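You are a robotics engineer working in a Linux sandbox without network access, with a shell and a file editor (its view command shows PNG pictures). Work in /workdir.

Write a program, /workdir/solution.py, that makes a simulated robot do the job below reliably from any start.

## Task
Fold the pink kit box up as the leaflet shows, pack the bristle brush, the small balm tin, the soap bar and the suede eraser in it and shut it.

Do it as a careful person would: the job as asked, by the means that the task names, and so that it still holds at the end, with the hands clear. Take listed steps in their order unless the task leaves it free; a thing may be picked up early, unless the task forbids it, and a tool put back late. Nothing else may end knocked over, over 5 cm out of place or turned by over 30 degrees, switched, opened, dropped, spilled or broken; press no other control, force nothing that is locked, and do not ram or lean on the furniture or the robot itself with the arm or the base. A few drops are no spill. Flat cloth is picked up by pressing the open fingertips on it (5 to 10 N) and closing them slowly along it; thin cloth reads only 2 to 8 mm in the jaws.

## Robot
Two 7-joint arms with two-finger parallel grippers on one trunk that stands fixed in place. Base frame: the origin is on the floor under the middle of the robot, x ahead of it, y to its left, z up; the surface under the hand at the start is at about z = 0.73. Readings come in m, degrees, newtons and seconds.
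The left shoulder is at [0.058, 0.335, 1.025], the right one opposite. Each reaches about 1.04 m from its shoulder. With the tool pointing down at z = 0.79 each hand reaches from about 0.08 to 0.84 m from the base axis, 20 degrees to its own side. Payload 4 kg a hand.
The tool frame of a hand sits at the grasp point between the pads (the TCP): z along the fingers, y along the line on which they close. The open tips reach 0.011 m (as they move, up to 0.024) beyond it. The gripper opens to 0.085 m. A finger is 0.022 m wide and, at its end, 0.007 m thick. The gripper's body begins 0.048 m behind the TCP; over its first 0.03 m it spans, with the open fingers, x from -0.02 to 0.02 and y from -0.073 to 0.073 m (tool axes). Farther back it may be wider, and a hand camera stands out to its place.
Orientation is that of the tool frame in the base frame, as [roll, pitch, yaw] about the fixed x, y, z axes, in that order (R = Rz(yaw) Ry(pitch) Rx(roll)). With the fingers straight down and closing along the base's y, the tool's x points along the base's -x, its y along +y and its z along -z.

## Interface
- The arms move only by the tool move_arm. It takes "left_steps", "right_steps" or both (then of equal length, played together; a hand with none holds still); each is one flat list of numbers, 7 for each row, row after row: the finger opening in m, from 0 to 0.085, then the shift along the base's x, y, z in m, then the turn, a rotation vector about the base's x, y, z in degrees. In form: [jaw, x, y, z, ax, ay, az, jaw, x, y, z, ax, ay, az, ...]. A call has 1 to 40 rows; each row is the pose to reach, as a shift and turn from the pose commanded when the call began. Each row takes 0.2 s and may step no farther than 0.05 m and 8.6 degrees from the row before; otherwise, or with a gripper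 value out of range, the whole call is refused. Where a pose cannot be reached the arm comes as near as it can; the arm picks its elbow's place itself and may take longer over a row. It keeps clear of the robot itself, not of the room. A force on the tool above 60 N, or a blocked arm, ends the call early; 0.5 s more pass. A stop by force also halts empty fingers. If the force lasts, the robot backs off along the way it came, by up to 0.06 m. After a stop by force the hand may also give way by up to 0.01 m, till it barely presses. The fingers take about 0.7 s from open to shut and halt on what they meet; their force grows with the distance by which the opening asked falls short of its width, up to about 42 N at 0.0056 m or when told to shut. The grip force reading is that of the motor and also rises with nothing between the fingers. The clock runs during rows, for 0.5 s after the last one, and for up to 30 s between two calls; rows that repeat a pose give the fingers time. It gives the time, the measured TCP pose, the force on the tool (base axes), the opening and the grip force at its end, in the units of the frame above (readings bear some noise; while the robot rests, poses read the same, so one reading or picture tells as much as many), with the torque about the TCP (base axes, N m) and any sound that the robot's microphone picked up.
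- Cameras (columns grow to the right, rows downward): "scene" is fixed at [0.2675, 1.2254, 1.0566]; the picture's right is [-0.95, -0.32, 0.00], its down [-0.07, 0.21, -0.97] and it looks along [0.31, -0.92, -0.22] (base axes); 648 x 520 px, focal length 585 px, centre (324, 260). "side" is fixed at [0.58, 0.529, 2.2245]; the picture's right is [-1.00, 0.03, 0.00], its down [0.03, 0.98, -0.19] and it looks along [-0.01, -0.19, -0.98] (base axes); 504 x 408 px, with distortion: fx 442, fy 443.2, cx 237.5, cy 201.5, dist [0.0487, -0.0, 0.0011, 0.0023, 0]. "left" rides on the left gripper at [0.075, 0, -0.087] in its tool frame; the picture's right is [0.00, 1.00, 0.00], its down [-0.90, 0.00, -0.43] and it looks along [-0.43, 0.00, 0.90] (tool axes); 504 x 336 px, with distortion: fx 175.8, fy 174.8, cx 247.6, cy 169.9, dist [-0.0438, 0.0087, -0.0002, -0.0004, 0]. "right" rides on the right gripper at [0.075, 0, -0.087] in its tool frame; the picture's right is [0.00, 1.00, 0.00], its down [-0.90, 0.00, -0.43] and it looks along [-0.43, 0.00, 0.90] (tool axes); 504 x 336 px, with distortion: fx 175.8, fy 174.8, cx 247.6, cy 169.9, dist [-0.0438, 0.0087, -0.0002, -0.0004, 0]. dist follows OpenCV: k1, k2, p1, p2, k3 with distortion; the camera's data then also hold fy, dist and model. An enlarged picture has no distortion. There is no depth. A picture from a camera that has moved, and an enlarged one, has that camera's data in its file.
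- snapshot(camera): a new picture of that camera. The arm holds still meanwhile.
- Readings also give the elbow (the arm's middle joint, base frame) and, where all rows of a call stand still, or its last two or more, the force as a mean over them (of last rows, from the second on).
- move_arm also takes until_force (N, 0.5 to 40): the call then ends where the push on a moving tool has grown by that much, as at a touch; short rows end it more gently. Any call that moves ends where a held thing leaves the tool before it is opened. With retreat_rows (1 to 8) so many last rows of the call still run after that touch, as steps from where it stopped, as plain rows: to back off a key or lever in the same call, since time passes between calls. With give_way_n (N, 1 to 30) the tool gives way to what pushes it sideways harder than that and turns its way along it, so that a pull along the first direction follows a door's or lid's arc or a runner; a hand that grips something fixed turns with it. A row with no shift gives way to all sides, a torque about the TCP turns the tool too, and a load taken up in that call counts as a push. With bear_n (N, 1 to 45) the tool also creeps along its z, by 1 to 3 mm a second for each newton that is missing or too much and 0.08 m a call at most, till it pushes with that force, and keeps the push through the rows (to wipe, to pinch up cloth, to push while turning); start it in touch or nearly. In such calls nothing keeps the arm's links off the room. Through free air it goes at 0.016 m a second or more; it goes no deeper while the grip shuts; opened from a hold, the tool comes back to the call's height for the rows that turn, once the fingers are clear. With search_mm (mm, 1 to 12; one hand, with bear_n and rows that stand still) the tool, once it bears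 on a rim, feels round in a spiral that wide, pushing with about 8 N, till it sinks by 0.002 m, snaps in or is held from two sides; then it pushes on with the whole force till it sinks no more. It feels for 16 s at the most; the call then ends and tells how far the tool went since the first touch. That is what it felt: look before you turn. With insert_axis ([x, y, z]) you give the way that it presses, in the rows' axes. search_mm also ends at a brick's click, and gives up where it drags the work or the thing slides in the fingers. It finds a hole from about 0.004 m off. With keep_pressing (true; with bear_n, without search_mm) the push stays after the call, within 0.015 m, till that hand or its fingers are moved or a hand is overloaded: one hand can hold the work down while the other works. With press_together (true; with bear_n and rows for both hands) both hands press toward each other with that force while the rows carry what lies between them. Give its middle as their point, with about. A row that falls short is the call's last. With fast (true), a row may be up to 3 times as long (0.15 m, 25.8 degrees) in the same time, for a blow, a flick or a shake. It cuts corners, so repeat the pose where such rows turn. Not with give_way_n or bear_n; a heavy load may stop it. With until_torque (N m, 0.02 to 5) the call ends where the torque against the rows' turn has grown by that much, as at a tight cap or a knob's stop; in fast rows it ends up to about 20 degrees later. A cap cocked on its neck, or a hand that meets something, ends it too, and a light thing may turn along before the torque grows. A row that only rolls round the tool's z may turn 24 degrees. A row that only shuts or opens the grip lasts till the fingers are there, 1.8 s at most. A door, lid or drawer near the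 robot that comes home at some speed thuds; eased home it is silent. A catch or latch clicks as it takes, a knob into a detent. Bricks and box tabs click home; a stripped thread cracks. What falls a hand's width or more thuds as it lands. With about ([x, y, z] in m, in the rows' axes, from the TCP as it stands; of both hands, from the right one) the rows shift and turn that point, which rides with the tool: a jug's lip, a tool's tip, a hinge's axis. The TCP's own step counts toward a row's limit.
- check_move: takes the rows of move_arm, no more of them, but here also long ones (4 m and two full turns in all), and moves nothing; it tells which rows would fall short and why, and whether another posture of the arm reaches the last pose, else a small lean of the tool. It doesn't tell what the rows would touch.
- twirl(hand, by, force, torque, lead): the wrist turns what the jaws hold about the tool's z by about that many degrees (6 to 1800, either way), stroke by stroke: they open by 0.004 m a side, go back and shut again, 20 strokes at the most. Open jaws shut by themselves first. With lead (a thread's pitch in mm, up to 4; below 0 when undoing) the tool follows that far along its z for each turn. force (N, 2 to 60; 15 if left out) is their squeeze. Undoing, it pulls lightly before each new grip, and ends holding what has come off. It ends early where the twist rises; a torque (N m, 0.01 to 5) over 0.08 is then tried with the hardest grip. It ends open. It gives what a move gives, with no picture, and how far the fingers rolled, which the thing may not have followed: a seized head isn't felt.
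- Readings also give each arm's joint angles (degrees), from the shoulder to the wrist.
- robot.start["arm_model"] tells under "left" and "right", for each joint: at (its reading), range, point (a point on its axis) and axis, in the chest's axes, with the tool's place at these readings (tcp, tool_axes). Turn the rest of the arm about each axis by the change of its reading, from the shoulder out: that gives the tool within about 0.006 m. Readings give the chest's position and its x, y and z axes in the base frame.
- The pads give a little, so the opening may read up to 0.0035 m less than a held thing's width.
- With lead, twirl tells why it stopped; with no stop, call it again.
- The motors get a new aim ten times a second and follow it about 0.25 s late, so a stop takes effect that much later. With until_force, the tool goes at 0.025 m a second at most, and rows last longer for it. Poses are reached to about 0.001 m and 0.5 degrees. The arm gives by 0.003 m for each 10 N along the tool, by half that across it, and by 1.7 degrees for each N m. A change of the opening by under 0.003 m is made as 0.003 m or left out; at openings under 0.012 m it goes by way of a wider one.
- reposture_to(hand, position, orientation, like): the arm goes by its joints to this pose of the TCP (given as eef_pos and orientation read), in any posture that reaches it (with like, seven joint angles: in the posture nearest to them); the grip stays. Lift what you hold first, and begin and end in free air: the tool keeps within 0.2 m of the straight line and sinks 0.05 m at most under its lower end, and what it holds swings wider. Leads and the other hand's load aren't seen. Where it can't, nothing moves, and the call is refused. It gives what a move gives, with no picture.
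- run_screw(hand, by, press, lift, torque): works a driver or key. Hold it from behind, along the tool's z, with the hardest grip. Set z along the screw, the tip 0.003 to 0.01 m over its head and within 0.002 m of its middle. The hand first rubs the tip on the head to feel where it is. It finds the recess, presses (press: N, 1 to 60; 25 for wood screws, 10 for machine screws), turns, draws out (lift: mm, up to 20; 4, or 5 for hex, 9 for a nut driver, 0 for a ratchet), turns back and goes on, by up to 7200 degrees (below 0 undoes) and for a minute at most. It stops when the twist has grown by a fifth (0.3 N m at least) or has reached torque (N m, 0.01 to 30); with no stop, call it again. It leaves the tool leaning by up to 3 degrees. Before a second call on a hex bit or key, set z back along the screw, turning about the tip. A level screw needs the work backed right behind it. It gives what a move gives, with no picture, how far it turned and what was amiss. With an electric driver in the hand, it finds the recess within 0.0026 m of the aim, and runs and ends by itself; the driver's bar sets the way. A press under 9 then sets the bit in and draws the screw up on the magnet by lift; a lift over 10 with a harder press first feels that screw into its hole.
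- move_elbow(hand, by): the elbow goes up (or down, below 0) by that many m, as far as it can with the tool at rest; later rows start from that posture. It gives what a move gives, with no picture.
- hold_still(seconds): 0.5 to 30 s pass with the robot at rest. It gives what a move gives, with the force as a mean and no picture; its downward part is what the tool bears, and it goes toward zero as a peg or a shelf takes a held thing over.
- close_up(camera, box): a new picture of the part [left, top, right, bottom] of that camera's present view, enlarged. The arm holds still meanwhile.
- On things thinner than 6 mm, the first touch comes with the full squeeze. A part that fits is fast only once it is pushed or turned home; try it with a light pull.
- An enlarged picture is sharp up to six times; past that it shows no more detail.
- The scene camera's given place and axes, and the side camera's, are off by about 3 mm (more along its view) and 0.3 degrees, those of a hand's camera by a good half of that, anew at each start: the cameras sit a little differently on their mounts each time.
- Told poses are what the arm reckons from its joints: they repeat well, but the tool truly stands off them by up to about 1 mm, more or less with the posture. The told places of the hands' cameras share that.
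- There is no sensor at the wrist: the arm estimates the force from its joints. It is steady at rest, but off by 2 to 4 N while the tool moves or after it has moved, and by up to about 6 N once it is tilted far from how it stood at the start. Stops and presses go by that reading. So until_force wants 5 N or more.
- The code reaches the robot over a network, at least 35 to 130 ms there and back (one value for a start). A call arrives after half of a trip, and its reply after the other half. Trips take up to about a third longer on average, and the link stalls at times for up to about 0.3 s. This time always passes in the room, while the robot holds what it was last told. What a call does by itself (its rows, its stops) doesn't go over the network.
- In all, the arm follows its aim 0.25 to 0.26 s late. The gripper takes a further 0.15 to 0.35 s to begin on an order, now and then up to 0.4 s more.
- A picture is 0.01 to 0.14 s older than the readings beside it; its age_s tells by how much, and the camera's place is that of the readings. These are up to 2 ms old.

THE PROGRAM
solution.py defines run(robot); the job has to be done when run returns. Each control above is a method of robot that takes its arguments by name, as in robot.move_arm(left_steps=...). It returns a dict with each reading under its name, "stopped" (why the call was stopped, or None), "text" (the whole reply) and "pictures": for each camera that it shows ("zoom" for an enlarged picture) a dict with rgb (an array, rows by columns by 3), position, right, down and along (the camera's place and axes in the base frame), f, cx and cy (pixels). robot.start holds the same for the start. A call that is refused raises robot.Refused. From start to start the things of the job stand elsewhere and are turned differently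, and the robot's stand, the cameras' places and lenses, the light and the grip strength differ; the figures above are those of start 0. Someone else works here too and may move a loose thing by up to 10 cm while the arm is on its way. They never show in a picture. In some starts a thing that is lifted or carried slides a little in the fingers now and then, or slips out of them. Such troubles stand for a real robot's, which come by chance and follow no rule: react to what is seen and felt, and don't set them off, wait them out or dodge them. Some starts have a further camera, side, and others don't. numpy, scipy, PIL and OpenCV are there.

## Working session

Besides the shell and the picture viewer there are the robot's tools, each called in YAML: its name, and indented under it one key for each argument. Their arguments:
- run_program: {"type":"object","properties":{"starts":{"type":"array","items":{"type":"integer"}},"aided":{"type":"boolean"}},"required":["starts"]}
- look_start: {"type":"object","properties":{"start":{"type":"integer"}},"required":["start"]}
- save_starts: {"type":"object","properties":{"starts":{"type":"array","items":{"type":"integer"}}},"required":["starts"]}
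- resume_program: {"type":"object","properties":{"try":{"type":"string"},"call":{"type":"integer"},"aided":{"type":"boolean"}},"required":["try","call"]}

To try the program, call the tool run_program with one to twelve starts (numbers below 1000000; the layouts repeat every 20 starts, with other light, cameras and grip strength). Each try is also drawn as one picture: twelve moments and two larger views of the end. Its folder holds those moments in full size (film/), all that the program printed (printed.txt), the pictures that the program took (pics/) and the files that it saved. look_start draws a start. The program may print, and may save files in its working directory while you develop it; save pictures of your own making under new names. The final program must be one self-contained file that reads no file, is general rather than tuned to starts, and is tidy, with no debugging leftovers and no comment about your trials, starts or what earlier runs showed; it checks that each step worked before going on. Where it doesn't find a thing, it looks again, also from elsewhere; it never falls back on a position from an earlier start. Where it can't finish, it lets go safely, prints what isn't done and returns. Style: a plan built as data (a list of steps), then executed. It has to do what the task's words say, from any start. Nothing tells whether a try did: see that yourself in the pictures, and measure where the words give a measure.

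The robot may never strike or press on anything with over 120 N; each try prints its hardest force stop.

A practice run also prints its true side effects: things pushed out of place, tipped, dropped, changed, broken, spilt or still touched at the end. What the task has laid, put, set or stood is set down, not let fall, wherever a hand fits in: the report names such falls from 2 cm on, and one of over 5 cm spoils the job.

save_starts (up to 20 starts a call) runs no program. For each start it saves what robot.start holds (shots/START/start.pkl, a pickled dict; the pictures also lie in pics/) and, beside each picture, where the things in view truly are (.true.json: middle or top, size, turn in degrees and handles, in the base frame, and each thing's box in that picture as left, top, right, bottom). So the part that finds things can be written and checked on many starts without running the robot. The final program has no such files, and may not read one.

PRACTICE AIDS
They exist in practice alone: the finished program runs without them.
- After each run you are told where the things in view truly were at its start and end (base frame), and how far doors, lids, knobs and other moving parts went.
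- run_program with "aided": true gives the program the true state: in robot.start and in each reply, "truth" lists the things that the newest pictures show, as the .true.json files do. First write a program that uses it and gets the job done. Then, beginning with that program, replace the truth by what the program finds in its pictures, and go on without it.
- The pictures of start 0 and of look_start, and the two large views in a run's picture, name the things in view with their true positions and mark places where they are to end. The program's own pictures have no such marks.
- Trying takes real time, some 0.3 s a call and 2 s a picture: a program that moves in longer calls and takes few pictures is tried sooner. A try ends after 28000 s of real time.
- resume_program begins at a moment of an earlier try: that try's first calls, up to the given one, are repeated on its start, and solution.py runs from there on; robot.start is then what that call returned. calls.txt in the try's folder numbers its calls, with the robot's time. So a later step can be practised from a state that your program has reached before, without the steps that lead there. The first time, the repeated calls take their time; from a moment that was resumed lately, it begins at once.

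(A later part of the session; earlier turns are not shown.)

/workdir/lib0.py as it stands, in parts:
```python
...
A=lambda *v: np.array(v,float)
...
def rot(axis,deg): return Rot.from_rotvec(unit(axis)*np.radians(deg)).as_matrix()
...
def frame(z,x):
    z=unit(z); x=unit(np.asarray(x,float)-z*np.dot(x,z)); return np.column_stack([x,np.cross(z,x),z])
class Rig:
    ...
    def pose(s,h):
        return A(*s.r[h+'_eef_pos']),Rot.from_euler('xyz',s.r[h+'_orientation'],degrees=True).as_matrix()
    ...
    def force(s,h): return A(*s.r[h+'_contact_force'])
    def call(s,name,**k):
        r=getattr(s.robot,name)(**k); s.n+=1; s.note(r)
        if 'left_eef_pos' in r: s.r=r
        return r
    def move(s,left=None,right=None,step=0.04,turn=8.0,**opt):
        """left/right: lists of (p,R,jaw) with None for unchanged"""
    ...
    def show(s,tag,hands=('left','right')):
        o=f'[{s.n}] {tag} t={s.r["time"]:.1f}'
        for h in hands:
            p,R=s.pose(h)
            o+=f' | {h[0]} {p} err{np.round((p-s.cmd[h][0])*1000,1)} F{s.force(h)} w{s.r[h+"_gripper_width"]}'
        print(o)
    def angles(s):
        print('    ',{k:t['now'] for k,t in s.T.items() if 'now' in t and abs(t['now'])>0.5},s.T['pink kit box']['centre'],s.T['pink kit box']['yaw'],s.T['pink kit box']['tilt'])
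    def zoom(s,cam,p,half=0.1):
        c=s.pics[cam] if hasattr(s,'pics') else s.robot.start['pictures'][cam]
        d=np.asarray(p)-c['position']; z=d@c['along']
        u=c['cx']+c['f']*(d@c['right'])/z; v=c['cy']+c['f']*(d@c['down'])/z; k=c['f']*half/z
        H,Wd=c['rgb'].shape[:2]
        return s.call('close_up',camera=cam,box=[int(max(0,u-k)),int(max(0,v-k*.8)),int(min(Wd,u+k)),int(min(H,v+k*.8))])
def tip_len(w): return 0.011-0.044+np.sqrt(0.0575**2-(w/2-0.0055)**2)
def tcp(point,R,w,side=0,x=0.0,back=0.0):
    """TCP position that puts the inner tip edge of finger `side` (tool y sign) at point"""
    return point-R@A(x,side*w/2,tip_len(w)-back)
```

run_program:
  starts: [19]
  aided: true

```text
start 19: the program ran to its end; ended at 16 s after 13 calls; force stops 0; side effects: ck box is still touched; picture: runs/005_start19/film.png
truly, at the start (base frame, m): pink kit box middle [0.435, 0.155, 0.731], turned -90.0 degrees; bristle brush middle [0.505, -0.16, 0.749], turned -90.0 degrees; pink kit box inside top [0.437, 0.155, 0.733], turned -90.0 degrees; small balm tin middle [0.43, -0.095, 0.748], turned -90.0 degrees; soap bar middle [0.425, -0.188, 0.748], turned -86.0 degrees; suede eraser middle [0.352, -0.13, 0.747], turned -95.0 degrees; goods board middle [0.43, -0.14, 0.734], turned -90.0 degrees; pink kit box front wall middle [0.334, 0.155, 0.731], turned to -0.0 degrees (shut 90.0, open 0.0); pink kit box back wall middle [0.537, 0.155, 0.731], turned to -0.0 degrees (shut 90.0, open 0.0); pink kit box right side middle [0.435, 0.039, 0.731], turned to 0.0 degrees (shut 90.0, open 0.0); pink kit box left side middle [0.435, 0.271, 0.731], turned to 0.0 degrees (shut 90.0, open 0.0); pink kit box wall top middle [0.306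, 0.155, 0.731], turned to -0.0 degrees (shut 90.0, open 0.0); pink kit box right back ear middle [0.536, 0.039, 0.731], turned to 0.0 degrees (shut 90.0, open 0.0); pink kit box right front ear middle [0.333, 0.039, 0.731], turned to -0.0 degrees (shut 90.0, open 0.0); pink kit box inner wall middle [0.279, 0.155, 0.731], turned to 0.0 degrees (shut 90.0, open 0.0); pink kit box left front ear middle [0.333, 0.271, 0.731], turned to -0.0 degrees (shut 90.0, open 0.0)
truly, at the end (base frame, m): pink kit box middle [0.435, 0.155, 0.731], turned -90.0 degrees; bristle brush middle [0.505, -0.16, 0.749], turned -90.0 degrees; pink kit box inside top [0.437, 0.155, 0.733], turned -90.0 degrees; small balm tin middle [0.43, -0.095, 0.748], turned -90.0 degrees; soap bar middle [0.425, -0.188, 0.748], turned -86.0 degrees; suede eraser middle [0.352, -0.13, 0.747], turned -95.0 degrees; pink kit box left side middle [0.436, 0.271, 0.731], turned to 0.0 degrees (shut 90.0, open 0.0); pink kit box right side middle [0.435, 0.039, 0.732], turned to 0.3 degrees (shut 90.0, open 0.0); pink kit box left back ear middle [0.536, 0.271, 0.732], turned to 0.0 degrees (shut 90.0, open 0.0); pink kit box left front ear middle [0.333, 0.271, 0.732], turned to -0.0 degrees (shut 90.0, open 0.0); pink kit box right back ear middle [0.536, 0.039, 0.732], turned to 0.0 degrees (shut 90.0, open 0.0); pink kit box front wall middle [0.334, 0.155, 0.732], turned to 0.0 degrees (shut 90.0, open 0.0); pink kit box back wall middle [0.537, 0.155, 0.731], turned to 0.0 degrees (shut 90.0, open 0.0); pink kit box right front ear middle [0.333, 0.039, 0.732], turned to 0.0 degrees (shut 90.0, open 0.0); pink kit box wall top middle [0.306, 0.155, 0.732], turned to -0.0 degrees (shut 90.0, open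 0.0); goods board middle [0.43, -0.14, 0.734], turned -90.0 degrees
truly, parts that move: pink kit box front wall turns from 90 (shut) to 0 (open) degrees: -0 at the start, -0 to -0 on the way, 0 at the end; pink kit box back wall turns from 90 (shut) to 0 (open) degrees: -0 at the start, -0 to -0 on the way, 0 at the end; pink kit box right side turns from 90 (shut) to 0 (open) degrees: 0 at the start, 0 to 6.4 on the way, 0.3 at the end; pink kit box left side turns from 90 (shut) to 0 (open) degrees: 0 at the start, 0 to 0 on the way, 0 at the end; pink kit box wall top turns from 90 (shut) to 0 (open) degrees: -0 at the start, -0 to -0 on the way, -0 at the end; pink kit box right back ear turns from 90 (shut) to 0 (open) degrees: 0 at the start, 0 to 0 on the way, 0 at the end; pink kit box right front ear turns from 90 (shut) to 0 (open) degrees: -0 at the start, -0 to -0 on the way, 0 at the end; pink kit box inner wall turns from 90 (shut) to 0 (open) degrees: 0 at the start, 0 to 0 on the way, -0 at the end
   STOP stopped in row 5 (left hand): the force on the tool changed by as much as w
[3] press t=5.7 | l [0.435  0.2249 0.7559] err[0. 0. 0.] F[-2.4  6.1 17.3] w0.0 | r [0.435  0.0202 0.7664] err[ 0.  -0.1 -0.3] F[ 0.3 -1.3  0.4] w0.0296
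   STOP stopped in row 8 (right hand): the force on the tool changed by as much as 
[4] table t=7.9 | r [0.4339 0.02   0.7553] err[0. 0. 0.] F[0.7 0.1 0.6] w0.0296
z0 0.0006016212295436585 True
[5] edge t=9.6 | l [0.4351 0.2248 0.7558] err[ 0.1 -0.1 -0.1] F[-2.7  6.2 20. ] w0.0 | r [0.4351 0.0281 0.7555] err[ 0.1 -2.7  0.2] F[-0.6 -5.9  0.5] w0.03
     {} [0.435, 0.155, 0.731] -90.0 0
[7] 10 t=10.7 | r [0.4354 0.0288 0.761 ] err[ 0.4 -2.7 -2.3] F[ 0.8 -3.2 -1.8] w0.0304
     {'right side': 6.4} [0.435, 0.155, 0.731] -90.0 0
[8] 20 t=11.6 | r [0.4357 0.0338 0.7706] err[ 0.7  0.2 -0.4] F[-0.3  0.2  0. ] w0.0296
     {} [0.435, 0.155, 0.731] -90.0 0
[9] 40 t=12.6 | r [0.4358 0.0416 0.7842] err[0.8 0.  0.3] F[-0.7 -0.4  0.7] w0.0296
     {} [0.435, 0.155, 0.731] -90.0 0
[10] 60 t=13.5 | r [0.4357 0.0544 0.7923] err[0.7 0.6 0.2] F[-1.8 -0.1  0.3] w0.0296
     {} [0.435, 0.155, 0.731] -90.0 0
[11] 90 t=14.5 | r [0.436  0.0773 0.7947] err[ 1.   0.5 -0.6] F[-1.5  0.5 -0.7] w0.0296
     {} [0.435, 0.155, 0.731] -90.0 0
     {} [0.435, 0.155, 0.731] -90.0 0
[13] off t=15.6 | r [0.4362 0.0082 0.7998] err[ 1.2 -0.1  0.1] F[0.6 1.  0.8] w0.0296
     {} [0.435, 0.155, 0.731] -90.0 0
```

```bash
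cd /workdir; cat > e1.py <<'E'
def run(robot):
    g=Rig(robot); c=A(*g.T['pink kit box']['centre']); c[2]=0.73
    D=frame(-Z,-X)
    R=rot(X,4)@D; w=0.03
    P=lambda y,z:(tcp(c+A(0,y,z),R,w,-1),R,w)
    r=g.move(left=[(c+A(0,0.08,0.04),rot(X,-25)@D,0.0)],right=[P(-0.148,0.15),P(-0.148,0.012)])
    r=g.move(left=[(c+A(0,0.08,0.0),)],until_force=6,step=0.005)
    r=g.move(left=[(None,),(None,),(None,)],bear_n=25,keep_pressing=True); g.show('press')
    z0=0.0004
    g.move(right=[P(-0.148,z0),P(-0.135,z0)],step=0.003); g.show('edge');g.angles()
    L=0.0435
    for a in [5,10,15,20,30,45,60]:
        g.move(right=[P(-0.0915-L*np.cos(np.radians(b)),z0+L*np.sin(np.radians(b))-0.006*max(0,b-30)/60) for b in (a-3,a)]); g.show(str(a),['right']); g.angles()
    if g.T['right side']['now']<20: return
    for a in [60,90,110,130]:
        H=0.035
        g.move(right=[P(-0.0915-H/np.tan(np.radians(a))-0.002,H)],step=0.01); g.show(str(a),['right']); g.angles()
        g.move(right=[P(-0.145,0.035 if a>100 else 0.02)],step=0.01); g.angles()
    g.call('hold_still',seconds=10); g.angles()
    g.zoom('scene',c+A(0,-0.05,0.05),0.18);g.angles()
E
cat lib0.py e1.py > solution.py
```

```text
(no output)
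```

run_program:
  starts: [19]
  aided: true

```text
start 19: the program ran to its end; ended at 15 s after 11 calls; force stops 0; side effects: ck box is still touched; picture: runs/006_start19/film.png
truly, at the start (base frame, m): pink kit box middle [0.435, 0.155, 0.731], turned -90.0 degrees; bristle brush middle [0.505, -0.16, 0.749], turned -90.0 degrees; pink kit box inside top [0.437, 0.155, 0.733], turned -90.0 degrees; small balm tin middle [0.43, -0.095, 0.748], turned -90.0 degrees; soap bar middle [0.425, -0.188, 0.748], turned -86.0 degrees; suede eraser middle [0.352, -0.13, 0.747], turned -95.0 degrees; goods board middle [0.43, -0.14, 0.734], turned -90.0 degrees; pink kit box front wall middle [0.334, 0.155, 0.731], turned to -0.0 degrees (shut 90.0, open 0.0); pink kit box back wall middle [0.537, 0.155, 0.731], turned to -0.0 degrees (shut 90.0, open 0.0); pink kit box right side middle [0.435, 0.039, 0.731], turned to 0.0 degrees (shut 90.0, open 0.0); pink kit box left side middle [0.435, 0.271, 0.731], turned to 0.0 degrees (shut 90.0, open 0.0); pink kit box wall top middle [0.306, 0.155, 0.731], turned to -0.0 degrees (shut 90.0, open 0.0); pink kit box right back ear middle [0.536, 0.039, 0.731], turned to 0.0 degrees (shut 90.0, open 0.0); pink kit box right front ear middle [0.333, 0.039, 0.731], turned to -0.0 degrees (shut 90.0, open 0.0); pink kit box inner wall middle [0.279, 0.155, 0.731], turned to 0.0 degrees (shut 90.0, open 0.0); pink kit box left front ear middle [0.333, 0.271, 0.731], turned to -0.0 degrees (shut 90.0, open 0.0)
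truly, at the end (base frame, m): pink kit box middle [0.436, 0.154, 0.731], turned -90.0 degrees; bristle brush middle [0.505, -0.16, 0.749], turned -90.0 degrees; pink kit box inside top [0.438, 0.154, 0.733], turned -90.0 degrees; small balm tin middle [0.43, -0.095, 0.748], turned -90.0 degrees; soap bar middle [0.425, -0.188, 0.748], turned -86.0 degrees; suede eraser middle [0.352, -0.13, 0.747], turned -95.0 degrees; pink kit box left side middle [0.436, 0.27, 0.732], turned to 0.0 degrees (shut 90.0, open 0.0); pink kit box right side middle [0.436, 0.037, 0.732], turned to -0.0 degrees (shut 90.0, open 0.0); pink kit box left back ear middle [0.537, 0.269, 0.732], turned to 0.0 degrees (shut 90.0, open 0.0); pink kit box left front ear middle [0.334, 0.27, 0.732], turned to 0.0 degrees (shut 90.0, open 0.0); pink kit box right front ear middle [0.333, 0.038, 0.732], turned to 0.0 degrees (shut 90.0, open 0.0); pink kit box right back ear middle [0.536, 0.037, 0.732], turned to 0.0 degrees (shut 90.0, open 0.0); pink kit box front wall middle [0.335, 0.154, 0.732], turned to 0.0 degrees (shut 90.0, open 0.0); pink kit box back wall middle [0.537, 0.153, 0.732], turned to 0.0 degrees (shut 90.0, open 0.0); pink kit box wall top middle [0.307, 0.154, 0.732], turned to -0.0 degrees (shut 90.0, open 0.0); pink kit box inner wall middle [0.279, 0.154, 0.732], turned to -0.0 degrees (shut 90.0, open 0.0)
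truly, parts that move: pink kit box front wall turns from 90 (shut) to 0 (open) degrees: -0 at the start, -0 to -0 on the way, 0 at the end; pink kit box back wall turns from 90 (shut) to 0 (open) degrees: -0 at the start, -0 to -0 on the way, 0 at the end; pink kit box right side turns from 90 (shut) to 0 (open) degrees: 0 at the start, 0 to 0 on the way, -0 at the end; pink kit box left side turns from 90 (shut) to 0 (open) degrees: 0 at the start, 0 to 0 on the way, 0 at the end; pink kit box wall top turns from 90 (shut) to 0 (open) degrees: -0 at the start, -0 to -0 on the way, -0 at the end; pink kit box right back ear turns from 90 (shut) to 0 (open) degrees: 0 at the start, 0 to 0 on the way, 0 at the end; pink kit box right front ear turns from 90 (shut) to 0 (open) degrees: -0 at the start, -0 to -0 on the way, 0 at the end; pink kit box inner wall turns from 90 (shut) to 0 (open) degrees: 0 at the start, 0 to 0 on the way, -0 at the end
   STOP stopped in row 5 (left hand): the force on the tool changed by as much as w
[3] press t=5.7 | l [0.4353 0.2345 0.755 ] err[0. 0. 0.] F[-3.3  7.9 22.4] w0.0 | r [0.4343 0.0205 0.7671] err[-0.7  0.2  0.4] F[ 0.1 -1.4  0.1] w0.0296
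[4] edge t=8.0 | l [0.4358 0.2339 0.755 ] err[ 0.5 -0.6  0. ] F[-2.9  7.7 22.9] w0.0 | r [0.4345 0.0283 0.7554] err[-0.5 -5.   0.3] F[ 1.3 -8.1  3.4] w0.0308
     {} [0.436, 0.154, 0.731] -90.0 0
[5] 5 t=9.0 | r [0.4341 0.0335 0.7591] err[-0.9  0.   0.2] F[-0.3 -1.   0.2] w0.0296
     {} [0.436, 0.154, 0.731] -90.0 0
[6] 10 t=9.9 | r [0.4347 0.0347 0.7634] err[-0.3  0.7  0.7] F[-0.5 -0.7 -0.7] w0.0296
     {} [0.436, 0.154, 0.731] -90.0 0
[7] 15 t=10.9 | r [0.4345 0.0356 0.7671] err[-0.5  0.8  0.7] F[-1.1 -0.5 -0.2] w0.0296
     {} [0.436, 0.154, 0.731] -90.0 0
[8] 20 t=11.8 | r [0.4342 0.0365 0.7707] err[-0.8  0.6  0.7] F[-0.9  0.8 -0.4] w0.0296
     {} [0.436, 0.154, 0.731] -90.0 0
[9] 30 t=12.8 | r [0.4346 0.0389 0.7774] err[-0.4 -0.2  0.6] F[ 0.7  0.8 -0.4] w0.0296
     {} [0.436, 0.154, 0.731] -90.0 0
[10] 45 t=13.7 | r [0.4347 0.0463 0.7846] err[-0.3  0.2  0.2] F[-1.6 -0.5 -0.6] w0.0296
     {} [0.436, 0.154, 0.731] -90.0 0
[11] 60 t=14.7 | r [0.4341 0.0554 0.7904] err[-0.9  0.3  0.6] F[-1.4  0.5 -0.4] w0.0296
     {} [0.436, 0.154, 0.731] -90.0 0
```

```bash
cd /workdir; cat > e1.py <<'E'
def run(robot):
    g=Rig(robot); c=A(*g.T['pink kit box']['centre']); c[2]=0.73
    D=frame(-Z,-X)
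    g.move(left=[(c+A(0,0.08,0.04),rot(X,-25)@D,0.0)],right=[(c+A(0,-0.15,0.15),D,0.03)])
    g.move(left=[(c+A(0,0.08,0.0),)],until_force=6,step=0.005)
    g.move(left=[(None,),(None,),(None,)],bear_n=18,keep_pressing=True)
    for mode,lean,inter,z0 in [('pad',4,0.0015,0.0004),('pad',0,0.0025,0.0),('pad',8,0.0025,0.0008),('back',0,0.0025,0),('back',4,0.0025,0.0008),('narrow',0,0.0025,0),('narrow',3,0.0025,0.001)]:
        if mode=='pad': R=rot(X,lean)@D; w=0.03; off=A(0,-0.015,tip_len(w))
        if mode=='back': R=rot(X,lean)@D; w=0.0; off=A(0,0.007,tip_len(w))
        if mode=='narrow': R=rot(X,lean)@rot(Z,90)@D; w=0.0; off=A(-0.011,0,tip_len(w))
        P=lambda y,z:(c+A(0,y,z)-R@off,R,w)
        now=lambda:np.round((g.pose('right')[0]+g.pose('right')[1]@off-c)[1:]*1000,1)
        g.move(right=[P(-0.148,0.03),P(-0.148,0.01),P(-0.148,z0),P(-0.148,z0)])
        L=0.049-inter
        g.move(right=[P(-0.0915-L,z0)],step=0.003)
        print(mode,lean,inter,z0,'edge',now(),g.force('right'),g.T['right side']['centre'])
        for a in [4,8,12,16]:
            g.move(right=[P(-0.0915-L*np.cos(np.radians(b)),z0+L*np.sin(np.radians(b))) for b in (a-2,a)]); 
            print('   ',a,now(),g.force('right'),g.T['right side']['now'])
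            if g.T['right side']['now']<1: break
        g.move(right=[P(-0.148,0.014)]); print('    rest',g.T['right side']['now'])
E
cat lib0.py e1.py > solution.py
```

```text
(no output)
```

run_program:
  starts: [19]
  aided: true

```text
start 19: the program ran to its end; ended at 49 s after 42 calls; force stops 0; side effects: ck box is still touched; picture: runs/007_start19/film.png
truly, at the start (base frame, m): pink kit box middle [0.435, 0.155, 0.731], turned -90.0 degrees; bristle brush middle [0.505, -0.16, 0.749], turned -90.0 degrees; pink kit box inside top [0.437, 0.155, 0.733], turned -90.0 degrees; small balm tin middle [0.43, -0.095, 0.748], turned -90.0 degrees; soap bar middle [0.425, -0.188, 0.748], turned -86.0 degrees; suede eraser middle [0.352, -0.13, 0.747], turned -95.0 degrees; goods board middle [0.43, -0.14, 0.734], turned -90.0 degrees; pink kit box front wall middle [0.334, 0.155, 0.731], turned to -0.0 degrees (shut 90.0, open 0.0); pink kit box back wall middle [0.537, 0.155, 0.731], turned to -0.0 degrees (shut 90.0, open 0.0); pink kit box right side middle [0.435, 0.039, 0.731], turned to 0.0 degrees (shut 90.0, open 0.0); pink kit box left side middle [0.435, 0.271, 0.731], turned to 0.0 degrees (shut 90.0, open 0.0); pink kit box wall top middle [0.306, 0.155, 0.731], turned to -0.0 degrees (shut 90.0, open 0.0); pink kit box right back ear middle [0.536, 0.039, 0.731], turned to 0.0 degrees (shut 90.0, open 0.0); pink kit box right front ear middle [0.333, 0.039, 0.731], turned to -0.0 degrees (shut 90.0, open 0.0); pink kit box inner wall middle [0.279, 0.155, 0.731], turned to 0.0 degrees (shut 90.0, open 0.0); pink kit box left front ear middle [0.333, 0.271, 0.731], turned to -0.0 degrees (shut 90.0, open 0.0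)
truly, at the end (base frame, m): pink kit box middle [0.436, 0.154, 0.731], turned -90.0 degrees; bristle brush middle [0.505, -0.16, 0.749], turned -90.0 degrees; pink kit box inside top [0.437, 0.154, 0.733], turned -90.0 degrees; small balm tin middle [0.43, -0.095, 0.748], turned -90.0 degrees; soap bar middle [0.425, -0.188, 0.748], turned -86.0 degrees; suede eraser middle [0.352, -0.13, 0.747], turned -95.0 degrees; pink kit box left side middle [0.436, 0.27, 0.732], turned to 0.4 degrees (shut 90.0, open 0.0); pink kit box right side middle [0.435, 0.038, 0.732], turned to 0.7 degrees (shut 90.0, open 0.0); pink kit box left back ear middle [0.537, 0.269, 0.732], turned to 0.0 degrees (shut 90.0, open 0.0); pink kit box left front ear middle [0.334, 0.27, 0.732], turned to 0.0 degrees (shut 90.0, open 0.0); pink kit box right back ear middle [0.536, 0.037, 0.732], turned to 0.0 degrees (shut 90.0, open 0.0); pink kit box right front ear middle [0.333, 0.038, 0.732], turned to -0.0 degrees (shut 90.0, open 0.0); pink kit box front wall middle [0.334, 0.154, 0.732], turned to 0.0 degrees (shut 90.0, open 0.0); pink kit box back wall middle [0.537, 0.153, 0.732], turned to 0.0 degrees (shut 90.0, open 0.0); goods board middle [0.43, -0.14, 0.734], turned -90.0 degrees; pink kit box wall top middle [0.306, 0.154, 0.732], turned to -0.0 degrees (shut 90.0, open 0.0)
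truly, parts that move: pink kit box front wall turns from 90 (shut) to 0 (open) degrees: -0 at the start, -0 to -0 on the way, 0 at the end; pink kit box back wall turns from 90 (shut) to 0 (open) degrees: -0 at the start, -0 to -0 on the way, 0 at the end; pink kit box right side turns from 90 (shut) to 0 (open) degrees: 0 at the start, 0 to 5.4 on the way, 0.7 at the end; pink kit box left side turns from 90 (shut) to 0 (open) degrees: 0 at the start, 0 to 0.4 on the way, 0.4 at the end; pink kit box wall top turns from 90 (shut) to 0 (open) degrees: -0 at the start, -0 to -0 on the way, -0 at the end; pink kit box right back ear turns from 90 (shut) to 0 (open) degrees: 0 at the start, 0 to 0 on the way, 0 at the end; pink kit box right front ear turns from 90 (shut) to 0 (open) degrees: -0 at the start, -0 to -0 on the way, -0 at the end; pink kit box inner wall turns from 90 (shut) to 0 (open) degrees: 0 at the start, 0 to 0 on the way, -0 at the end
   STOP stopped in row 5 (left hand): the force on the tool changed by as much as w
pad 4 0.0015 0.0004 edge [-140.7    0.5] [-0.2 -3.5  3.3] [0.435, 0.038, 0.731]
    4 [-140.5    2.6] [ 0.8 -2.9 -0.8] 2.4
    8 [-138.2    6.9] [-0.1 -1.3  0.3] 0.9
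    rest 0.9
pad 0 0.0025 0.0 edge [-139.1    2.4] [-0.4 -2.2  6.3] [0.435, 0.038, 0.731]
    4 [-137.7    2.7] [ 0.1  1.  -0.5] -0.0
    rest -0.0
pad 8 0.0025 0.0008 edge [-140.5    0.5] [ 2.  -3.  -0.5] [0.435, 0.038, 0.731]
    4 [-140.4    3. ] [ 2.2 -1.2 -2.5] 2.4
    8 [-140.4    5.2] [ 1.6 -1.9 -2.3] 5.1
    12 [-136.5    9.7] [-0.1  2.6  0.2] 0.5
    rest 0.5
back 0 0.0025 0 edge [-140.3   -0.3] [-1.4 -3.5  0.1] [0.435, 0.038, 0.732]
    4 [-140.1    1.6] [-0.1 -2.6 -1.8] 2.6
    8 [-140.     4.5] [-1.1 -2.5 -1.6] 4.9
    12 [-137.2    9.2] [-0.4  0.  -2. ] 0.6
    rest 0.6
back 4 0.0025 0.0008 edge [-140.2    0.3] [-1.1 -3.2  0.6] [0.435, 0.038, 0.732]
    4 [-139.9    2.4] [-1.5 -1.5 -0.6] 2.6
    8 [-139.6    5.2] [-1.4 -2.2 -1.8] 5.4
    12 [-136.8    9.8] [-0.8  0.8  2.2] 0.4
    rest 0.4
narrow 0 0.0025 0 edge [-141.7   -0.4] [ 0.5 -6.4  1.2] [0.435, 0.038, 0.732]
    4 [-141.5    1.5] [ 1.  -6.2 -1.5] 2.3
    8 [-141.5    3.9] [ 0.7 -6.5 -2. ] 4.3
    12 [-136.8    8.7] [-1.8 -0.7 -1.5] 0.7
    rest 0.7
narrow 3 0.0025 0.001 edge [-141.6    0.5] [-1.1 -5.9  0.6] [0.435, 0.038, 0.732]
    4 [-141.6    2.2] [-1.6 -5.7 -1.8] 2.3
    8 [-141.4    4.8] [-1.8 -6.  -1.9] 4.9
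    12 [-136.4    9.9] [0.1 0.1 0.4] 0.7
    rest 0.7
```

```bash
cd /workdir; cat > e1.py <<'E'
def run(robot):
    g=Rig(robot); c=A(*g.T['pink kit box']['centre']); c[2]=0.73
    D=frame(-Z,-X)
    g.move(left=[(c+A(0,0.01,0.04),rot(X,-30)@D,0.0)],right=[(c+A(0,-0.15,0.15),D,0.03)])
    g.move(left=[(c+A(0,0.01,0.0),)],until_force=6,step=0.005)
    g.move(left=[(None,),(None,),(None,)],bear_n=25,keep_pressing=True)
    for mode,lean,inter,z0,n in [('pad',8,0.003,0.0008,1),('back',3,0.004,0.0005,1),('narrow',0,0.003,0,1),('narrow',0,0.005,0,2),('narrow',2,0.007,0.0004,2),('narrow',2,0.007,0.0004,6),('back',3,0.007,0.0005,2),('narrow',2,0.01,0.0004,2)]:
        if mode=='pad': R=rot(X,lean)@D; w=0.03; off=A(0,-0.015,tip_len(w))
        if mode=='back': R=rot(X,lean)@D; w=0.0; off=A(0,0.007,tip_len(w))
        if mode=='narrow': R=rot(X,lean)@rot(Z,90)@D; w=0.0; off=A(-0.012,0,tip_len(w))
        c[1]=g.T['pink kit box']['centre'][1]
        P=lambda y,z:(c+A(0,y,z)-R@off,R,w)
        now=lambda:np.round((g.pose('right')[0]+g.pose('right')[1]@off-c)[1:]*1000,1)
        g.move(right=[P(-0.148,0.03),P(-0.148,0.01),P(-0.148,z0),P(-0.148,z0)])
        L=0.049-inter
        g.move(right=[P(-0.0915-L,z0)],step=0.003)
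        print(mode,lean,inter,z0,n,'edge',now(),g.force('right'),g.T['right side']['centre'])
        g.move(right=[P(-0.0915-L*np.cos(np.radians(b)),z0+L*np.sin(np.radians(b))) for b in np.arange(1,n+1)/n*18]); 
        print('   ',now(),g.force('right'),g.T['right side']['now'])
        if g.T['right side']['now']>5:
            g.zoom('scene',c+A(0,-0.14,0.01),0.06)
            g.call('hold_still',seconds=3);print('   ',now(),g.force('right'),g.T['right side']['now'])
        g.move(right=[P(-0.148,0.018)]); print('    rest',g.T['right side']['now'])
        if g.T['right side']['now']>3: break
E
cat lib0.py e1.py > solution.py
```

```text
(no output)
```

run_program:
  starts: [19]
  aided: true

```text
start 19: the program ran to its end; ended at 65 s after 43 calls; force stops 0; side effects: ck box is still touched; picture: runs/008_start19/film.png
truly, at the start (base frame, m): pink kit box middle [0.435, 0.155, 0.731], turned -90.0 degrees; bristle brush middle [0.505, -0.16, 0.749], turned -90.0 degrees; pink kit box inside top [0.437, 0.155, 0.733], turned -90.0 degrees; small balm tin middle [0.43, -0.095, 0.748], turned -90.0 degrees; soap bar middle [0.425, -0.188, 0.748], turned -86.0 degrees; suede eraser middle [0.352, -0.13, 0.747], turned -95.0 degrees; goods board middle [0.43, -0.14, 0.734], turned -90.0 degrees; pink kit box front wall middle [0.334, 0.155, 0.731], turned to -0.0 degrees (shut 90.0, open 0.0); pink kit box back wall middle [0.537, 0.155, 0.731], turned to -0.0 degrees (shut 90.0, open 0.0); pink kit box right side middle [0.435, 0.039, 0.731], turned to 0.0 degrees (shut 90.0, open 0.0); pink kit box left side middle [0.435, 0.271, 0.731], turned to 0.0 degrees (shut 90.0, open 0.0); pink kit box wall top middle [0.306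, 0.155, 0.731], turned to -0.0 degrees (shut 90.0, open 0.0); pink kit box right back ear middle [0.536, 0.039, 0.731], turned to 0.0 degrees (shut 90.0, open 0.0); pink kit box right front ear middle [0.333, 0.039, 0.731], turned to -0.0 degrees (shut 90.0, open 0.0); pink kit box inner wall middle [0.279, 0.155, 0.731], turned to 0.0 degrees (shut 90.0, open 0.0); pink kit box left front ear middle [0.333, 0.271, 0.731], turned to -0.0 degrees (shut 90.0, open 0.0)
truly, at the end (base frame, m): pink kit box middle [0.437, 0.153, 0.731], turned -90.0 degrees; bristle brush middle [0.505, -0.16, 0.749], turned -90.0 degrees; pink kit box inside top [0.439, 0.153, 0.733], turned -90.0 degrees; small balm tin middle [0.43, -0.095, 0.748], turned -90.0 degrees; soap bar middle [0.425, -0.188, 0.748], turned -86.0 degrees; suede eraser middle [0.352, -0.13, 0.747], turned -95.0 degrees; pink kit box right side middle [0.437, 0.037, 0.731], turned to 0.0 degrees (shut 90.0, open 0.0); pink kit box front wall middle [0.336, 0.153, 0.732], turned to 0.0 degrees (shut 90.0, open 0.0); pink kit box back wall middle [0.538, 0.153, 0.731], turned to 0.0 degrees (shut 90.0, open 0.0); pink kit box left side middle [0.437, 0.269, 0.732], turned to 0.0 degrees (shut 90.0, open 0.0); pink kit box right front ear middle [0.335, 0.037, 0.732], turned to 0.0 degrees (shut 90.0, open 0.0); pink kit box right back ear middle [0.538, 0.037, 0.732], turned to 0.0 degrees (shut 90.0, open 0.0); pink kit box wall top middle [0.308, 0.153, 0.732], turned to -0.0 degrees (shut 90.0, open 0.0); goods board middle [0.43, -0.14, 0.734], turned -90.0 degrees; pink kit box left back ear middle [0.537, 0.269, 0.732], turned to 0.0 degrees (shut 90.0, open 0.0); pink kit box left front ear middle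 [0.334, 0.269, 0.732], turned to 0.0 degrees (shut 90.0, open 0.0)
truly, parts that move: pink kit box front wall turns from 90 (shut) to 0 (open) degrees: -0 at the start, -0 to -0 on the way, 0 at the end; pink kit box back wall turns from 90 (shut) to 0 (open) degrees: -0 at the start, -0 to -0 on the way, 0 at the end; pink kit box right side turns from 90 (shut) to 0 (open) degrees: 0 at the start, 0 to 11.9 on the way, 0 at the end; pink kit box left side turns from 90 (shut) to 0 (open) degrees: 0 at the start, 0 to 0 on the way, 0 at the end; pink kit box wall top turns from 90 (shut) to 0 (open) degrees: -0 at the start, -0 to -0 on the way, -0 at the end; pink kit box right back ear turns from 90 (shut) to 0 (open) degrees: 0 at the start, 0 to 0 on the way, 0 at the end; pink kit box right front ear turns from 90 (shut) to 0 (open) degrees: -0 at the start, -0 to -0 on the way, 0 at the end; pink kit box inner wall turns from 90 (shut) to 0 (open) degrees: 0 at the start, 0 to 0 on the way, -0 at the end
   STOP stopped in row 5 (left hand): the force on the tool changed by as much as w
pad 8 0.003 0.0008 1 edge [-140.5    0.6] [ 0.1 -5.5  3.8] [0.436, 0.037, 0.731]
    [-135.3   13.5] [-0.8  0.8  0.6] -0.0
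    rest 0.0
back 3 0.004 0.0005 1 edge [-138.9    0.2] [-2.8 -4.9  3.8] [0.436, 0.037, 0.731]
    [-133.4   13.1] [ 0.9  0.2 -0.5] -0.0
    rest -0.0
narrow 0 0.003 0 1 edge [-139.8   -0.4] [-1.6 -4.4  5. ] [0.436, 0.037, 0.731]
    [-135.    12.7] [-0.4  0.9  0.7] 0.5
    rest 0.5
narrow 0 0.005 0 2 edge [-139.6   -0.3] [ 0.8 -6.3  3.1] [0.436, 0.037, 0.732]
    [-133.3   12.1] [1.6 2.7 0.2] -0.0
    rest -0.0
narrow 2 0.007 0.0004 2 edge [-139.7    0.1] [ -1.8 -10.1   6.3] [0.436, 0.037, 0.731]
    [-138.5    9.2] [ -3.5 -11.5  -2.2] 10.6
    [-138.3    9.4] [ -3.3 -11.2  -2.3] 10.9
    rest 0.0
narrow 2 0.007 0.0004 6 edge [-139.7    0. ] [-1.4 -9.9  5.8] [0.436, 0.037, 0.731]
    [-138.6    9.1] [ -2.4 -14.2  -0.9] 10.8
    [-138.5    9.2] [ -2.1 -14.   -1. ] 10.9
    rest -0.0
back 3 0.007 0.0005 2 edge [-138.6    0.1] [ -0.9 -10.1   6.1] [0.437, 0.037, 0.731]
    [-137.5    9.6] [ 0.2 -9.6 -1.4] 11.4
    [-137.4   10.1] [-0.5 -9.4 -1.4] 11.9
    rest 0.0
narrow 2 0.01 0.0004 2 edge [-139.6   -0.1] [ -2.6 -16.    7.8] [0.437, 0.037, 0.731]
    [-138.8    8.1] [ -1.1 -15.1  -0.4] 9.8
    [-138.5    8.3] [ -0.8 -14.7  -0.5] 10.1
    rest 0.0
```

```bash
cd /workdir; cat > e1.py <<'E'
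def run(robot):
    g=Rig(robot); c=A(*g.T['pink kit box']['centre']); c[2]=0.73
    D=frame(-Z,-X)
    g.move(left=[(c+A(0,0.03,0.04),rot(X,-30)@D,0.0)],right=[(c+A(0,-0.15,0.15),D,0.0)])
    g.move(left=[(c+A(0,0.03,0.0),)],until_force=6,step=0.005)
    g.move(left=[(None,),(None,),(None,)],bear_n=30,keep_pressing=True)
    R=rot(X,3)@D; w=0.0; off=A(0,0.0075,tip_len(w)); z0=0.0005
    P=lambda y,z:(c+A(0,y,z)-R@off,R,w)
    now=lambda:np.round((g.pose('right')[0]+g.pose('right')[1]@off-c)[1:]*1000,1)
    st=lambda t:print('   ',t,now(),g.force('right'),g.T['right side']['now'],g.T['pink kit box']['centre'],g.T['pink kit box']['tilt'])
    g.move(right=[P(-0.148,0.03),P(-0.148,0.01),P(-0.148,z0),P(-0.148,z0)])
    L=0.049-0.010
    g.move(right=[P(-0.0915-L,z0)],step=0.003); st('edge')
    for a in [15,22,30,38,46,55,65]:
        g.move(right=[P(-0.0915-L*np.cos(np.radians(b)),z0+L*np.sin(np.radians(b))) for b in (a-4,a)]); st(a)
        if g.T['right side']['now']<3: return
    g.zoom('scene',c+A(0,-0.12,0.02),0.08)
    g.move(right=[P(-0.15,0.03)],step=0.01); st('rest')
    for a in [60,75,90,110,130]:
        H=0.03
        h=min(H,0.049*np.sin(np.radians(g.T['right side']['now']))-0.008)
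        g.move(right=[P(-0.15,h),P(-0.0915-h/np.tan(np.radians(a))-0.002,h)],step=0.01); st(a)
        g.move(right=[P(-0.15,h)],step=0.01); st('rest')
    g.call('hold_still',seconds=10); st('later');g.angles()
    g.zoom('scene',c+A(0,-0.05,0.05),0.18)
E
cat lib0.py e1.py > solution.py
```

```text
(no output)
```

run_program:
  starts: [19]
  aided: true

```text
start 19: the program ran to its end; ended at 9 s after 6 calls; force stops 0; side effects: ck box is still touched; picture: runs/009_start19/film.png
truly, at the start (base frame, m): pink kit box middle [0.435, 0.155, 0.731], turned -90.0 degrees; bristle brush middle [0.505, -0.16, 0.749], turned -90.0 degrees; pink kit box inside top [0.437, 0.155, 0.733], turned -90.0 degrees; small balm tin middle [0.43, -0.095, 0.748], turned -90.0 degrees; soap bar middle [0.425, -0.188, 0.748], turned -86.0 degrees; suede eraser middle [0.352, -0.13, 0.747], turned -95.0 degrees; goods board middle [0.43, -0.14, 0.734], turned -90.0 degrees; pink kit box front wall middle [0.334, 0.155, 0.731], turned to -0.0 degrees (shut 90.0, open 0.0); pink kit box back wall middle [0.537, 0.155, 0.731], turned to -0.0 degrees (shut 90.0, open 0.0); pink kit box right side middle [0.435, 0.039, 0.731], turned to 0.0 degrees (shut 90.0, open 0.0); pink kit box left side middle [0.435, 0.271, 0.731], turned to 0.0 degrees (shut 90.0, open 0.0); pink kit box wall top middle [0.306, 0.155, 0.731], turned to -0.0 degrees (shut 90.0, open 0.0); pink kit box right back ear middle [0.536, 0.039, 0.731], turned to 0.0 degrees (shut 90.0, open 0.0); pink kit box right front ear middle [0.333, 0.039, 0.731], turned to -0.0 degrees (shut 90.0, open 0.0); pink kit box inner wall middle [0.279, 0.155, 0.731], turned to 0.0 degrees (shut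 90.0, open 0.0); pink kit box left front ear middle [0.333, 0.271, 0.731], turned to -0.0 degrees (shut 90.0, open 0.0)
truly, at the end (base frame, m): pink kit box middle [0.436, 0.153, 0.731], turned -90.0 degrees; bristle brush middle [0.505, -0.16, 0.749], turned -90.0 degrees; pink kit box inside top [0.438, 0.153, 0.733], turned -90.0 degrees; small balm tin middle [0.43, -0.095, 0.748], turned -90.0 degrees; soap bar middle [0.425, -0.188, 0.748], turned -86.0 degrees; suede eraser middle [0.352, -0.13, 0.747], turned -95.0 degrees; pink kit box right side middle [0.436, 0.037, 0.731], turned to -0.0 degrees (shut 90.0, open 0.0); pink kit box left side middle [0.436, 0.269, 0.732], turned to 0.0 degrees (shut 90.0, open 0.0); pink kit box front wall middle [0.335, 0.153, 0.732], turned to 0.0 degrees (shut 90.0, open 0.0); pink kit box right front ear middle [0.334, 0.037, 0.732], turned to 0.0 degrees (shut 90.0, open 0.0); pink kit box back wall middle [0.537, 0.153, 0.732], turned to 0.0 degrees (shut 90.0, open 0.0); pink kit box right back ear middle [0.537, 0.037, 0.732], turned to 0.0 degrees (shut 90.0, open 0.0); pink kit box wall top middle [0.307, 0.153, 0.732], turned to -0.0 degrees (shut 90.0, open 0.0); pink kit box left back ear middle [0.537, 0.269, 0.732], turned to 0.0 degrees (shut 90.0, open 0.0); pink kit box left front ear middle [0.334, 0.269, 0.732], turned to 0.0 degrees (shut 90.0, open 0.0); goods board middle [0.43, -0.14, 0.734], turned -90.0 degrees
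truly, parts that move: pink kit box front wall turns from 90 (shut) to 0 (open) degrees: -0 at the start, -0 to -0 on the way, 0 at the end; pink kit box back wall turns from 90 (shut) to 0 (open) degrees: -0 at the start, -0 to -0 on the way, 0 at the end; pink kit box right side turns from 90 (shut) to 0 (open) degrees: 0 at the start, 0 to 0 on the way, -0 at the end; pink kit box left side turns from 90 (shut) to 0 (open) degrees: 0 at the start, 0 to 0 on the way, 0 at the end; pink kit box wall top turns from 90 (shut) to 0 (open) degrees: -0 at the start, -0 to -0 on the way, -0 at the end; pink kit box right back ear turns from 90 (shut) to 0 (open) degrees: 0 at the start, 0 to 0 on the way, 0 at the end; pink kit box right front ear turns from 90 (shut) to 0 (open) degrees: -0 at the start, -0 to -0 on the way, 0 at the end; pink kit box inner wall turns from 90 (shut) to 0 (open) degrees: 0 at the start, 0 to 0 on the way, -0 at the end
   STOP stopped in row 5 (left hand): the force on the tool changed by as much as w
    edge [-132.1    2.8] [-0.2 -3.   5.7] -0.0 [0.436, 0.153, 0.731] 0
    15 [-129.4   10.8] [ 0.5 -0.9  0.5] -0.0 [0.436, 0.153, 0.731] 0
```

```bash
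cd /workdir; sed -i 's/R=rot(X,3)@D; w=0.0; off=A(0,0.0075,tip_len(w)); z0=0.0005/R=rot(X,1.5)@rot(Z,90)@D; w=0.0; off=A(-0.011,0,tip_len(w)); z0=0.0003; c[1]=g.T["pink kit box"]["centre"][1]/' e1.py; cat lib0.py e1.py > solution.py
```

```text
(no output)
```

run_program:
  starts: [19]
  aided: true

```text
start 19: the program ran to its end; ended at 49 s after 26 calls; force stops 0; side effects: ck box is still touched; picture: runs/010_start19/film.png
truly, at the start (base frame, m): pink kit box middle [0.435, 0.155, 0.731], turned -90.0 degrees; bristle brush middle [0.505, -0.16, 0.749], turned -90.0 degrees; pink kit box inside top [0.437, 0.155, 0.733], turned -90.0 degrees; small balm tin middle [0.43, -0.095, 0.748], turned -90.0 degrees; soap bar middle [0.425, -0.188, 0.748], turned -86.0 degrees; suede eraser middle [0.352, -0.13, 0.747], turned -95.0 degrees; goods board middle [0.43, -0.14, 0.734], turned -90.0 degrees; pink kit box front wall middle [0.334, 0.155, 0.731], turned to -0.0 degrees (shut 90.0, open 0.0); pink kit box back wall middle [0.537, 0.155, 0.731], turned to -0.0 degrees (shut 90.0, open 0.0); pink kit box right side middle [0.435, 0.039, 0.731], turned to 0.0 degrees (shut 90.0, open 0.0); pink kit box left side middle [0.435, 0.271, 0.731], turned to 0.0 degrees (shut 90.0, open 0.0); pink kit box wall top middle [0.306, 0.155, 0.731], turned to -0.0 degrees (shut 90.0, open 0.0); pink kit box right back ear middle [0.536, 0.039, 0.731], turned to 0.0 degrees (shut 90.0, open 0.0); pink kit box right front ear middle [0.333, 0.039, 0.731], turned to -0.0 degrees (shut 90.0, open 0.0); pink kit box inner wall middle [0.279, 0.155, 0.731], turned to 0.0 degrees (shut 90.0, open 0.0); pink kit box left front ear middle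 [0.333, 0.271, 0.731], turned to -0.0 degrees (shut 90.0, open 0.0)
truly, at the end (base frame, m): pink kit box middle [0.44, 0.184, 0.731], turned -88.0 degrees; bristle brush middle [0.505, -0.16, 0.749], turned -90.0 degrees; pink kit box inside top [0.442, 0.184, 0.733], turned -88.0 degrees; small balm tin middle [0.43, -0.095, 0.748], turned -90.0 degrees; soap bar middle [0.425, -0.188, 0.748], turned -86.0 degrees; suede eraser middle [0.352, -0.13, 0.747], turned -95.0 degrees; pink kit box right side middle [0.444, 0.068, 0.735], turned to 7.0 degrees (shut 90.0, open 0.0); pink kit box front wall middle [0.339, 0.182, 0.732], turned to 0.1 degrees (shut 90.0, open 0.0); pink kit box back wall middle [0.542, 0.187, 0.731], turned to 0.0 degrees (shut 90.0, open 0.0); pink kit box right front ear middle [0.341, 0.066, 0.735], turned to 0.0 degrees (shut 90.0, open 0.0); pink kit box left side middle [0.437, 0.3, 0.732], turned to 0.0 degrees (shut 90.0, open 0.0); pink kit box wall top middle [0.311, 0.181, 0.732], turned to 0.0 degrees (shut 90.0, open 0.0); pink kit box right back ear middle [0.544, 0.071, 0.735], turned to 0.0 degrees (shut 90.0, open 0.0); goods board middle [0.43, -0.14, 0.734], turned -90.0 degrees; pink kit box left front ear middle [0.335, 0.298, 0.732], turned to 0.1 degrees (shut 90.0, open 0.0); pink kit box inner wall middle [0.284, 0.18, 0.732], turned to -0.0 degrees (shut 90.0, open 0.0)
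truly, parts that move: pink kit box front wall turns from 90 (shut) to 0 (open) degrees: -0 at the start, -0 to 0.1 on the way, 0.1 at the end; pink kit box back wall turns from 90 (shut) to 0 (open) degrees: -0 at the start, -0 to -0 on the way, 0 at the end; pink kit box right side turns from 90 (shut) to 0 (open) degrees: 0 at the start, 0 to 21 on the way, 7 at the end; pink kit box left side turns from 90 (shut) to 0 (open) degrees: 0 at the start, 0 to 0 on the way, 0 at the end; pink kit box wall top turns from 90 (shut) to 0 (open) degrees: -0 at the start, -0 to -0 on the way, 0 at the end; pink kit box right back ear turns from 90 (shut) to 0 (open) degrees: 0 at the start, 0 to 0 on the way, 0 at the end; pink kit box right front ear turns from 90 (shut) to 0 (open) degrees: -0 at the start, -0 to -0 on the way, 0 at the end; pink kit box inner wall turns from 90 (shut) to 0 (open) degrees: 0 at the start, 0 to 0 on the way, -0 at the end
   STOP stopped in row 5 (left hand): the force on the tool changed by as much as w
    edge [-140.5    0. ] [ -2.7 -16.9   5. ] -0.0 [0.436, 0.154, 0.731] 0
    15 [-139.6    7.5] [ -0.5 -15.9  -0.2] 9.0 [0.436, 0.154, 0.731] 0
    22 [-138.5   12. ] [ -1.5 -16.6   0.8] 14.2 [0.436, 0.154, 0.731] 0
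    30 [-136.5   18.2] [ -1.3 -17.4   2.7] 21.0 [0.436, 0.154, 0.731] 0
    38 [-122.5   24.8] [-0.2  0.2 -0.4] 6.0 [0.436, 0.154, 0.731] 0
    46 [-118.5   28.8] [-0.9  0.8 -1. ] 6.0 [0.436, 0.154, 0.731] 0
    55 [-114.    31.3] [-0.3  0.  -1.5] 6.0 [0.436, 0.154, 0.731] 0
    65 [-107.7   35.1] [-2.3 -2.   0. ] 6.0 [0.436, 0.154, 0.731] 0
    rest [-150.   30.] [-0.9  0.2 -0.6] 6.0 [0.436, 0.154, 0.731] 0
    60 [-121.5   -0.5] [ -3.4 -28.5  18.9] 5.9 [0.439, 0.173, 0.731] 0
    rest [-147.     0.3] [-1.1  4.1  5.8] 6.6 [0.439, 0.177, 0.731] 0
    75 [-111.3   -0.4] [ -3.4 -29.   12.8] 6.0 [0.44, 0.183, 0.731] 0
    rest [-147.4    0.1] [-0.9  4.1  3.5] 6.7 [0.44, 0.181, 0.731] 0
    90 [-108.4   -0.3] [ -3.7 -27.9  13.5] 6.0 [0.44, 0.185, 0.731] 0
    rest [-147.3    0.4] [-1.2  5.1  5.4] 6.8 [0.44, 0.185, 0.731] 0
    110 [-107.4   -0.4] [ -2.7 -23.5  12.3] 6.1 [0.441, 0.187, 0.731] 0
    rest [-147.6    0.2] [0.4 1.9 5.6] 6.9 [0.441, 0.185, 0.731] 0
    130 [-108.9   -0.4] [ -3.4 -25.7  11.3] 6.3 [0.44, 0.185, 0.731] 0
    rest [-147.5    0.5] [-0.3  3.7  4.1] 7.0 [0.44, 0.185, 0.731] 0
    later [-147.6    0.5] [-0.5  3.7  4. ] 7.0 [0.44, 0.184, 0.731] 0
     {'right side': 7.0} [0.44, 0.184, 0.731] -88.0 0
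```

```bash
cd /workdir; cat > e1.py <<'E'
def run(robot):
    g=Rig(robot); c=A(*g.T['pink kit box']['centre']); c[2]=0.73
    D=frame(-Z,-X)
    g.move(left=[(c+A(0,0.04,0.04),rot(X,-30)@D,0.0)],right=[(c+A(0,-0.15,0.15),D,0.0)])
    g.move(left=[(c+A(0,0.04,0.0),)],until_force=6,step=0.005)
    g.move(left=[(None,),(None,),(None,)],bear_n=30,keep_pressing=True)
    R=rot(X,1.5)@rot(Z,90)@D; w=0.0; off=A(-0.011,0,tip_len(w)); z0=0.0003; c[1]=g.T["pink kit box"]["centre"][1]
    P=lambda y,z:(c+A(0,y,z)-R@off,R,w)
    now=lambda:np.round((g.pose('right')[0]+g.pose('right')[1]@off-c)[1:]*1000,1)
    st=lambda t:print('   ',t,now(),g.force('right'),g.T['right side']['now'],g.T['pink kit box']['centre'],g.T['pink kit box']['tilt'])
    g.move(right=[P(-0.148,0.03),P(-0.148,0.01),P(-0.148,z0),P(-0.148,z0)])
    L=0.049-0.009
    g.move(right=[P(-0.0915-L,z0)],step=0.003); st('edge')
    g.move(right=[P(-0.0915-L*np.cos(np.radians(b)),z0+L*np.sin(np.radians(b))) for b in (12,24,36,48)]); st(48)
    g.move(right=[P(-0.15,0.035)],step=0.01); st('rest')
    a0=g.T['right side']['now']
    if a0<4: return
    R=rot(X,20)@D; off=A(0,0.0055,tip_len(w))
    for a in [45,60,75,90,105,120,140]:
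        a0=g.T['right side']['now']
        r=0.049-0.008
        pts=[P(-0.15,0.04),P(-0.15,max(0.0045,r*np.sin(np.radians(a0))-0.003))]
        for b in np.linspace(a0,a,6): pts.append(P(-0.0915-r*np.cos(np.radians(b))-0.002*np.sin(np.radians(b))-0.008*max(0,1-b/50),max(0.0045,r*np.sin(np.radians(b))+0.002)))
        g.move(right=pts); st(a)
        if a==120:g.zoom('scene',c+A(0,-0.05,0.05),0.18)
        g.move(right=[P(-0.15,0.05)]); st('rest')
    g.call('hold_still',seconds=10); st('later');g.angles()
E
cat lib0.py e1.py > solution.py
```

```text
(no output)
```

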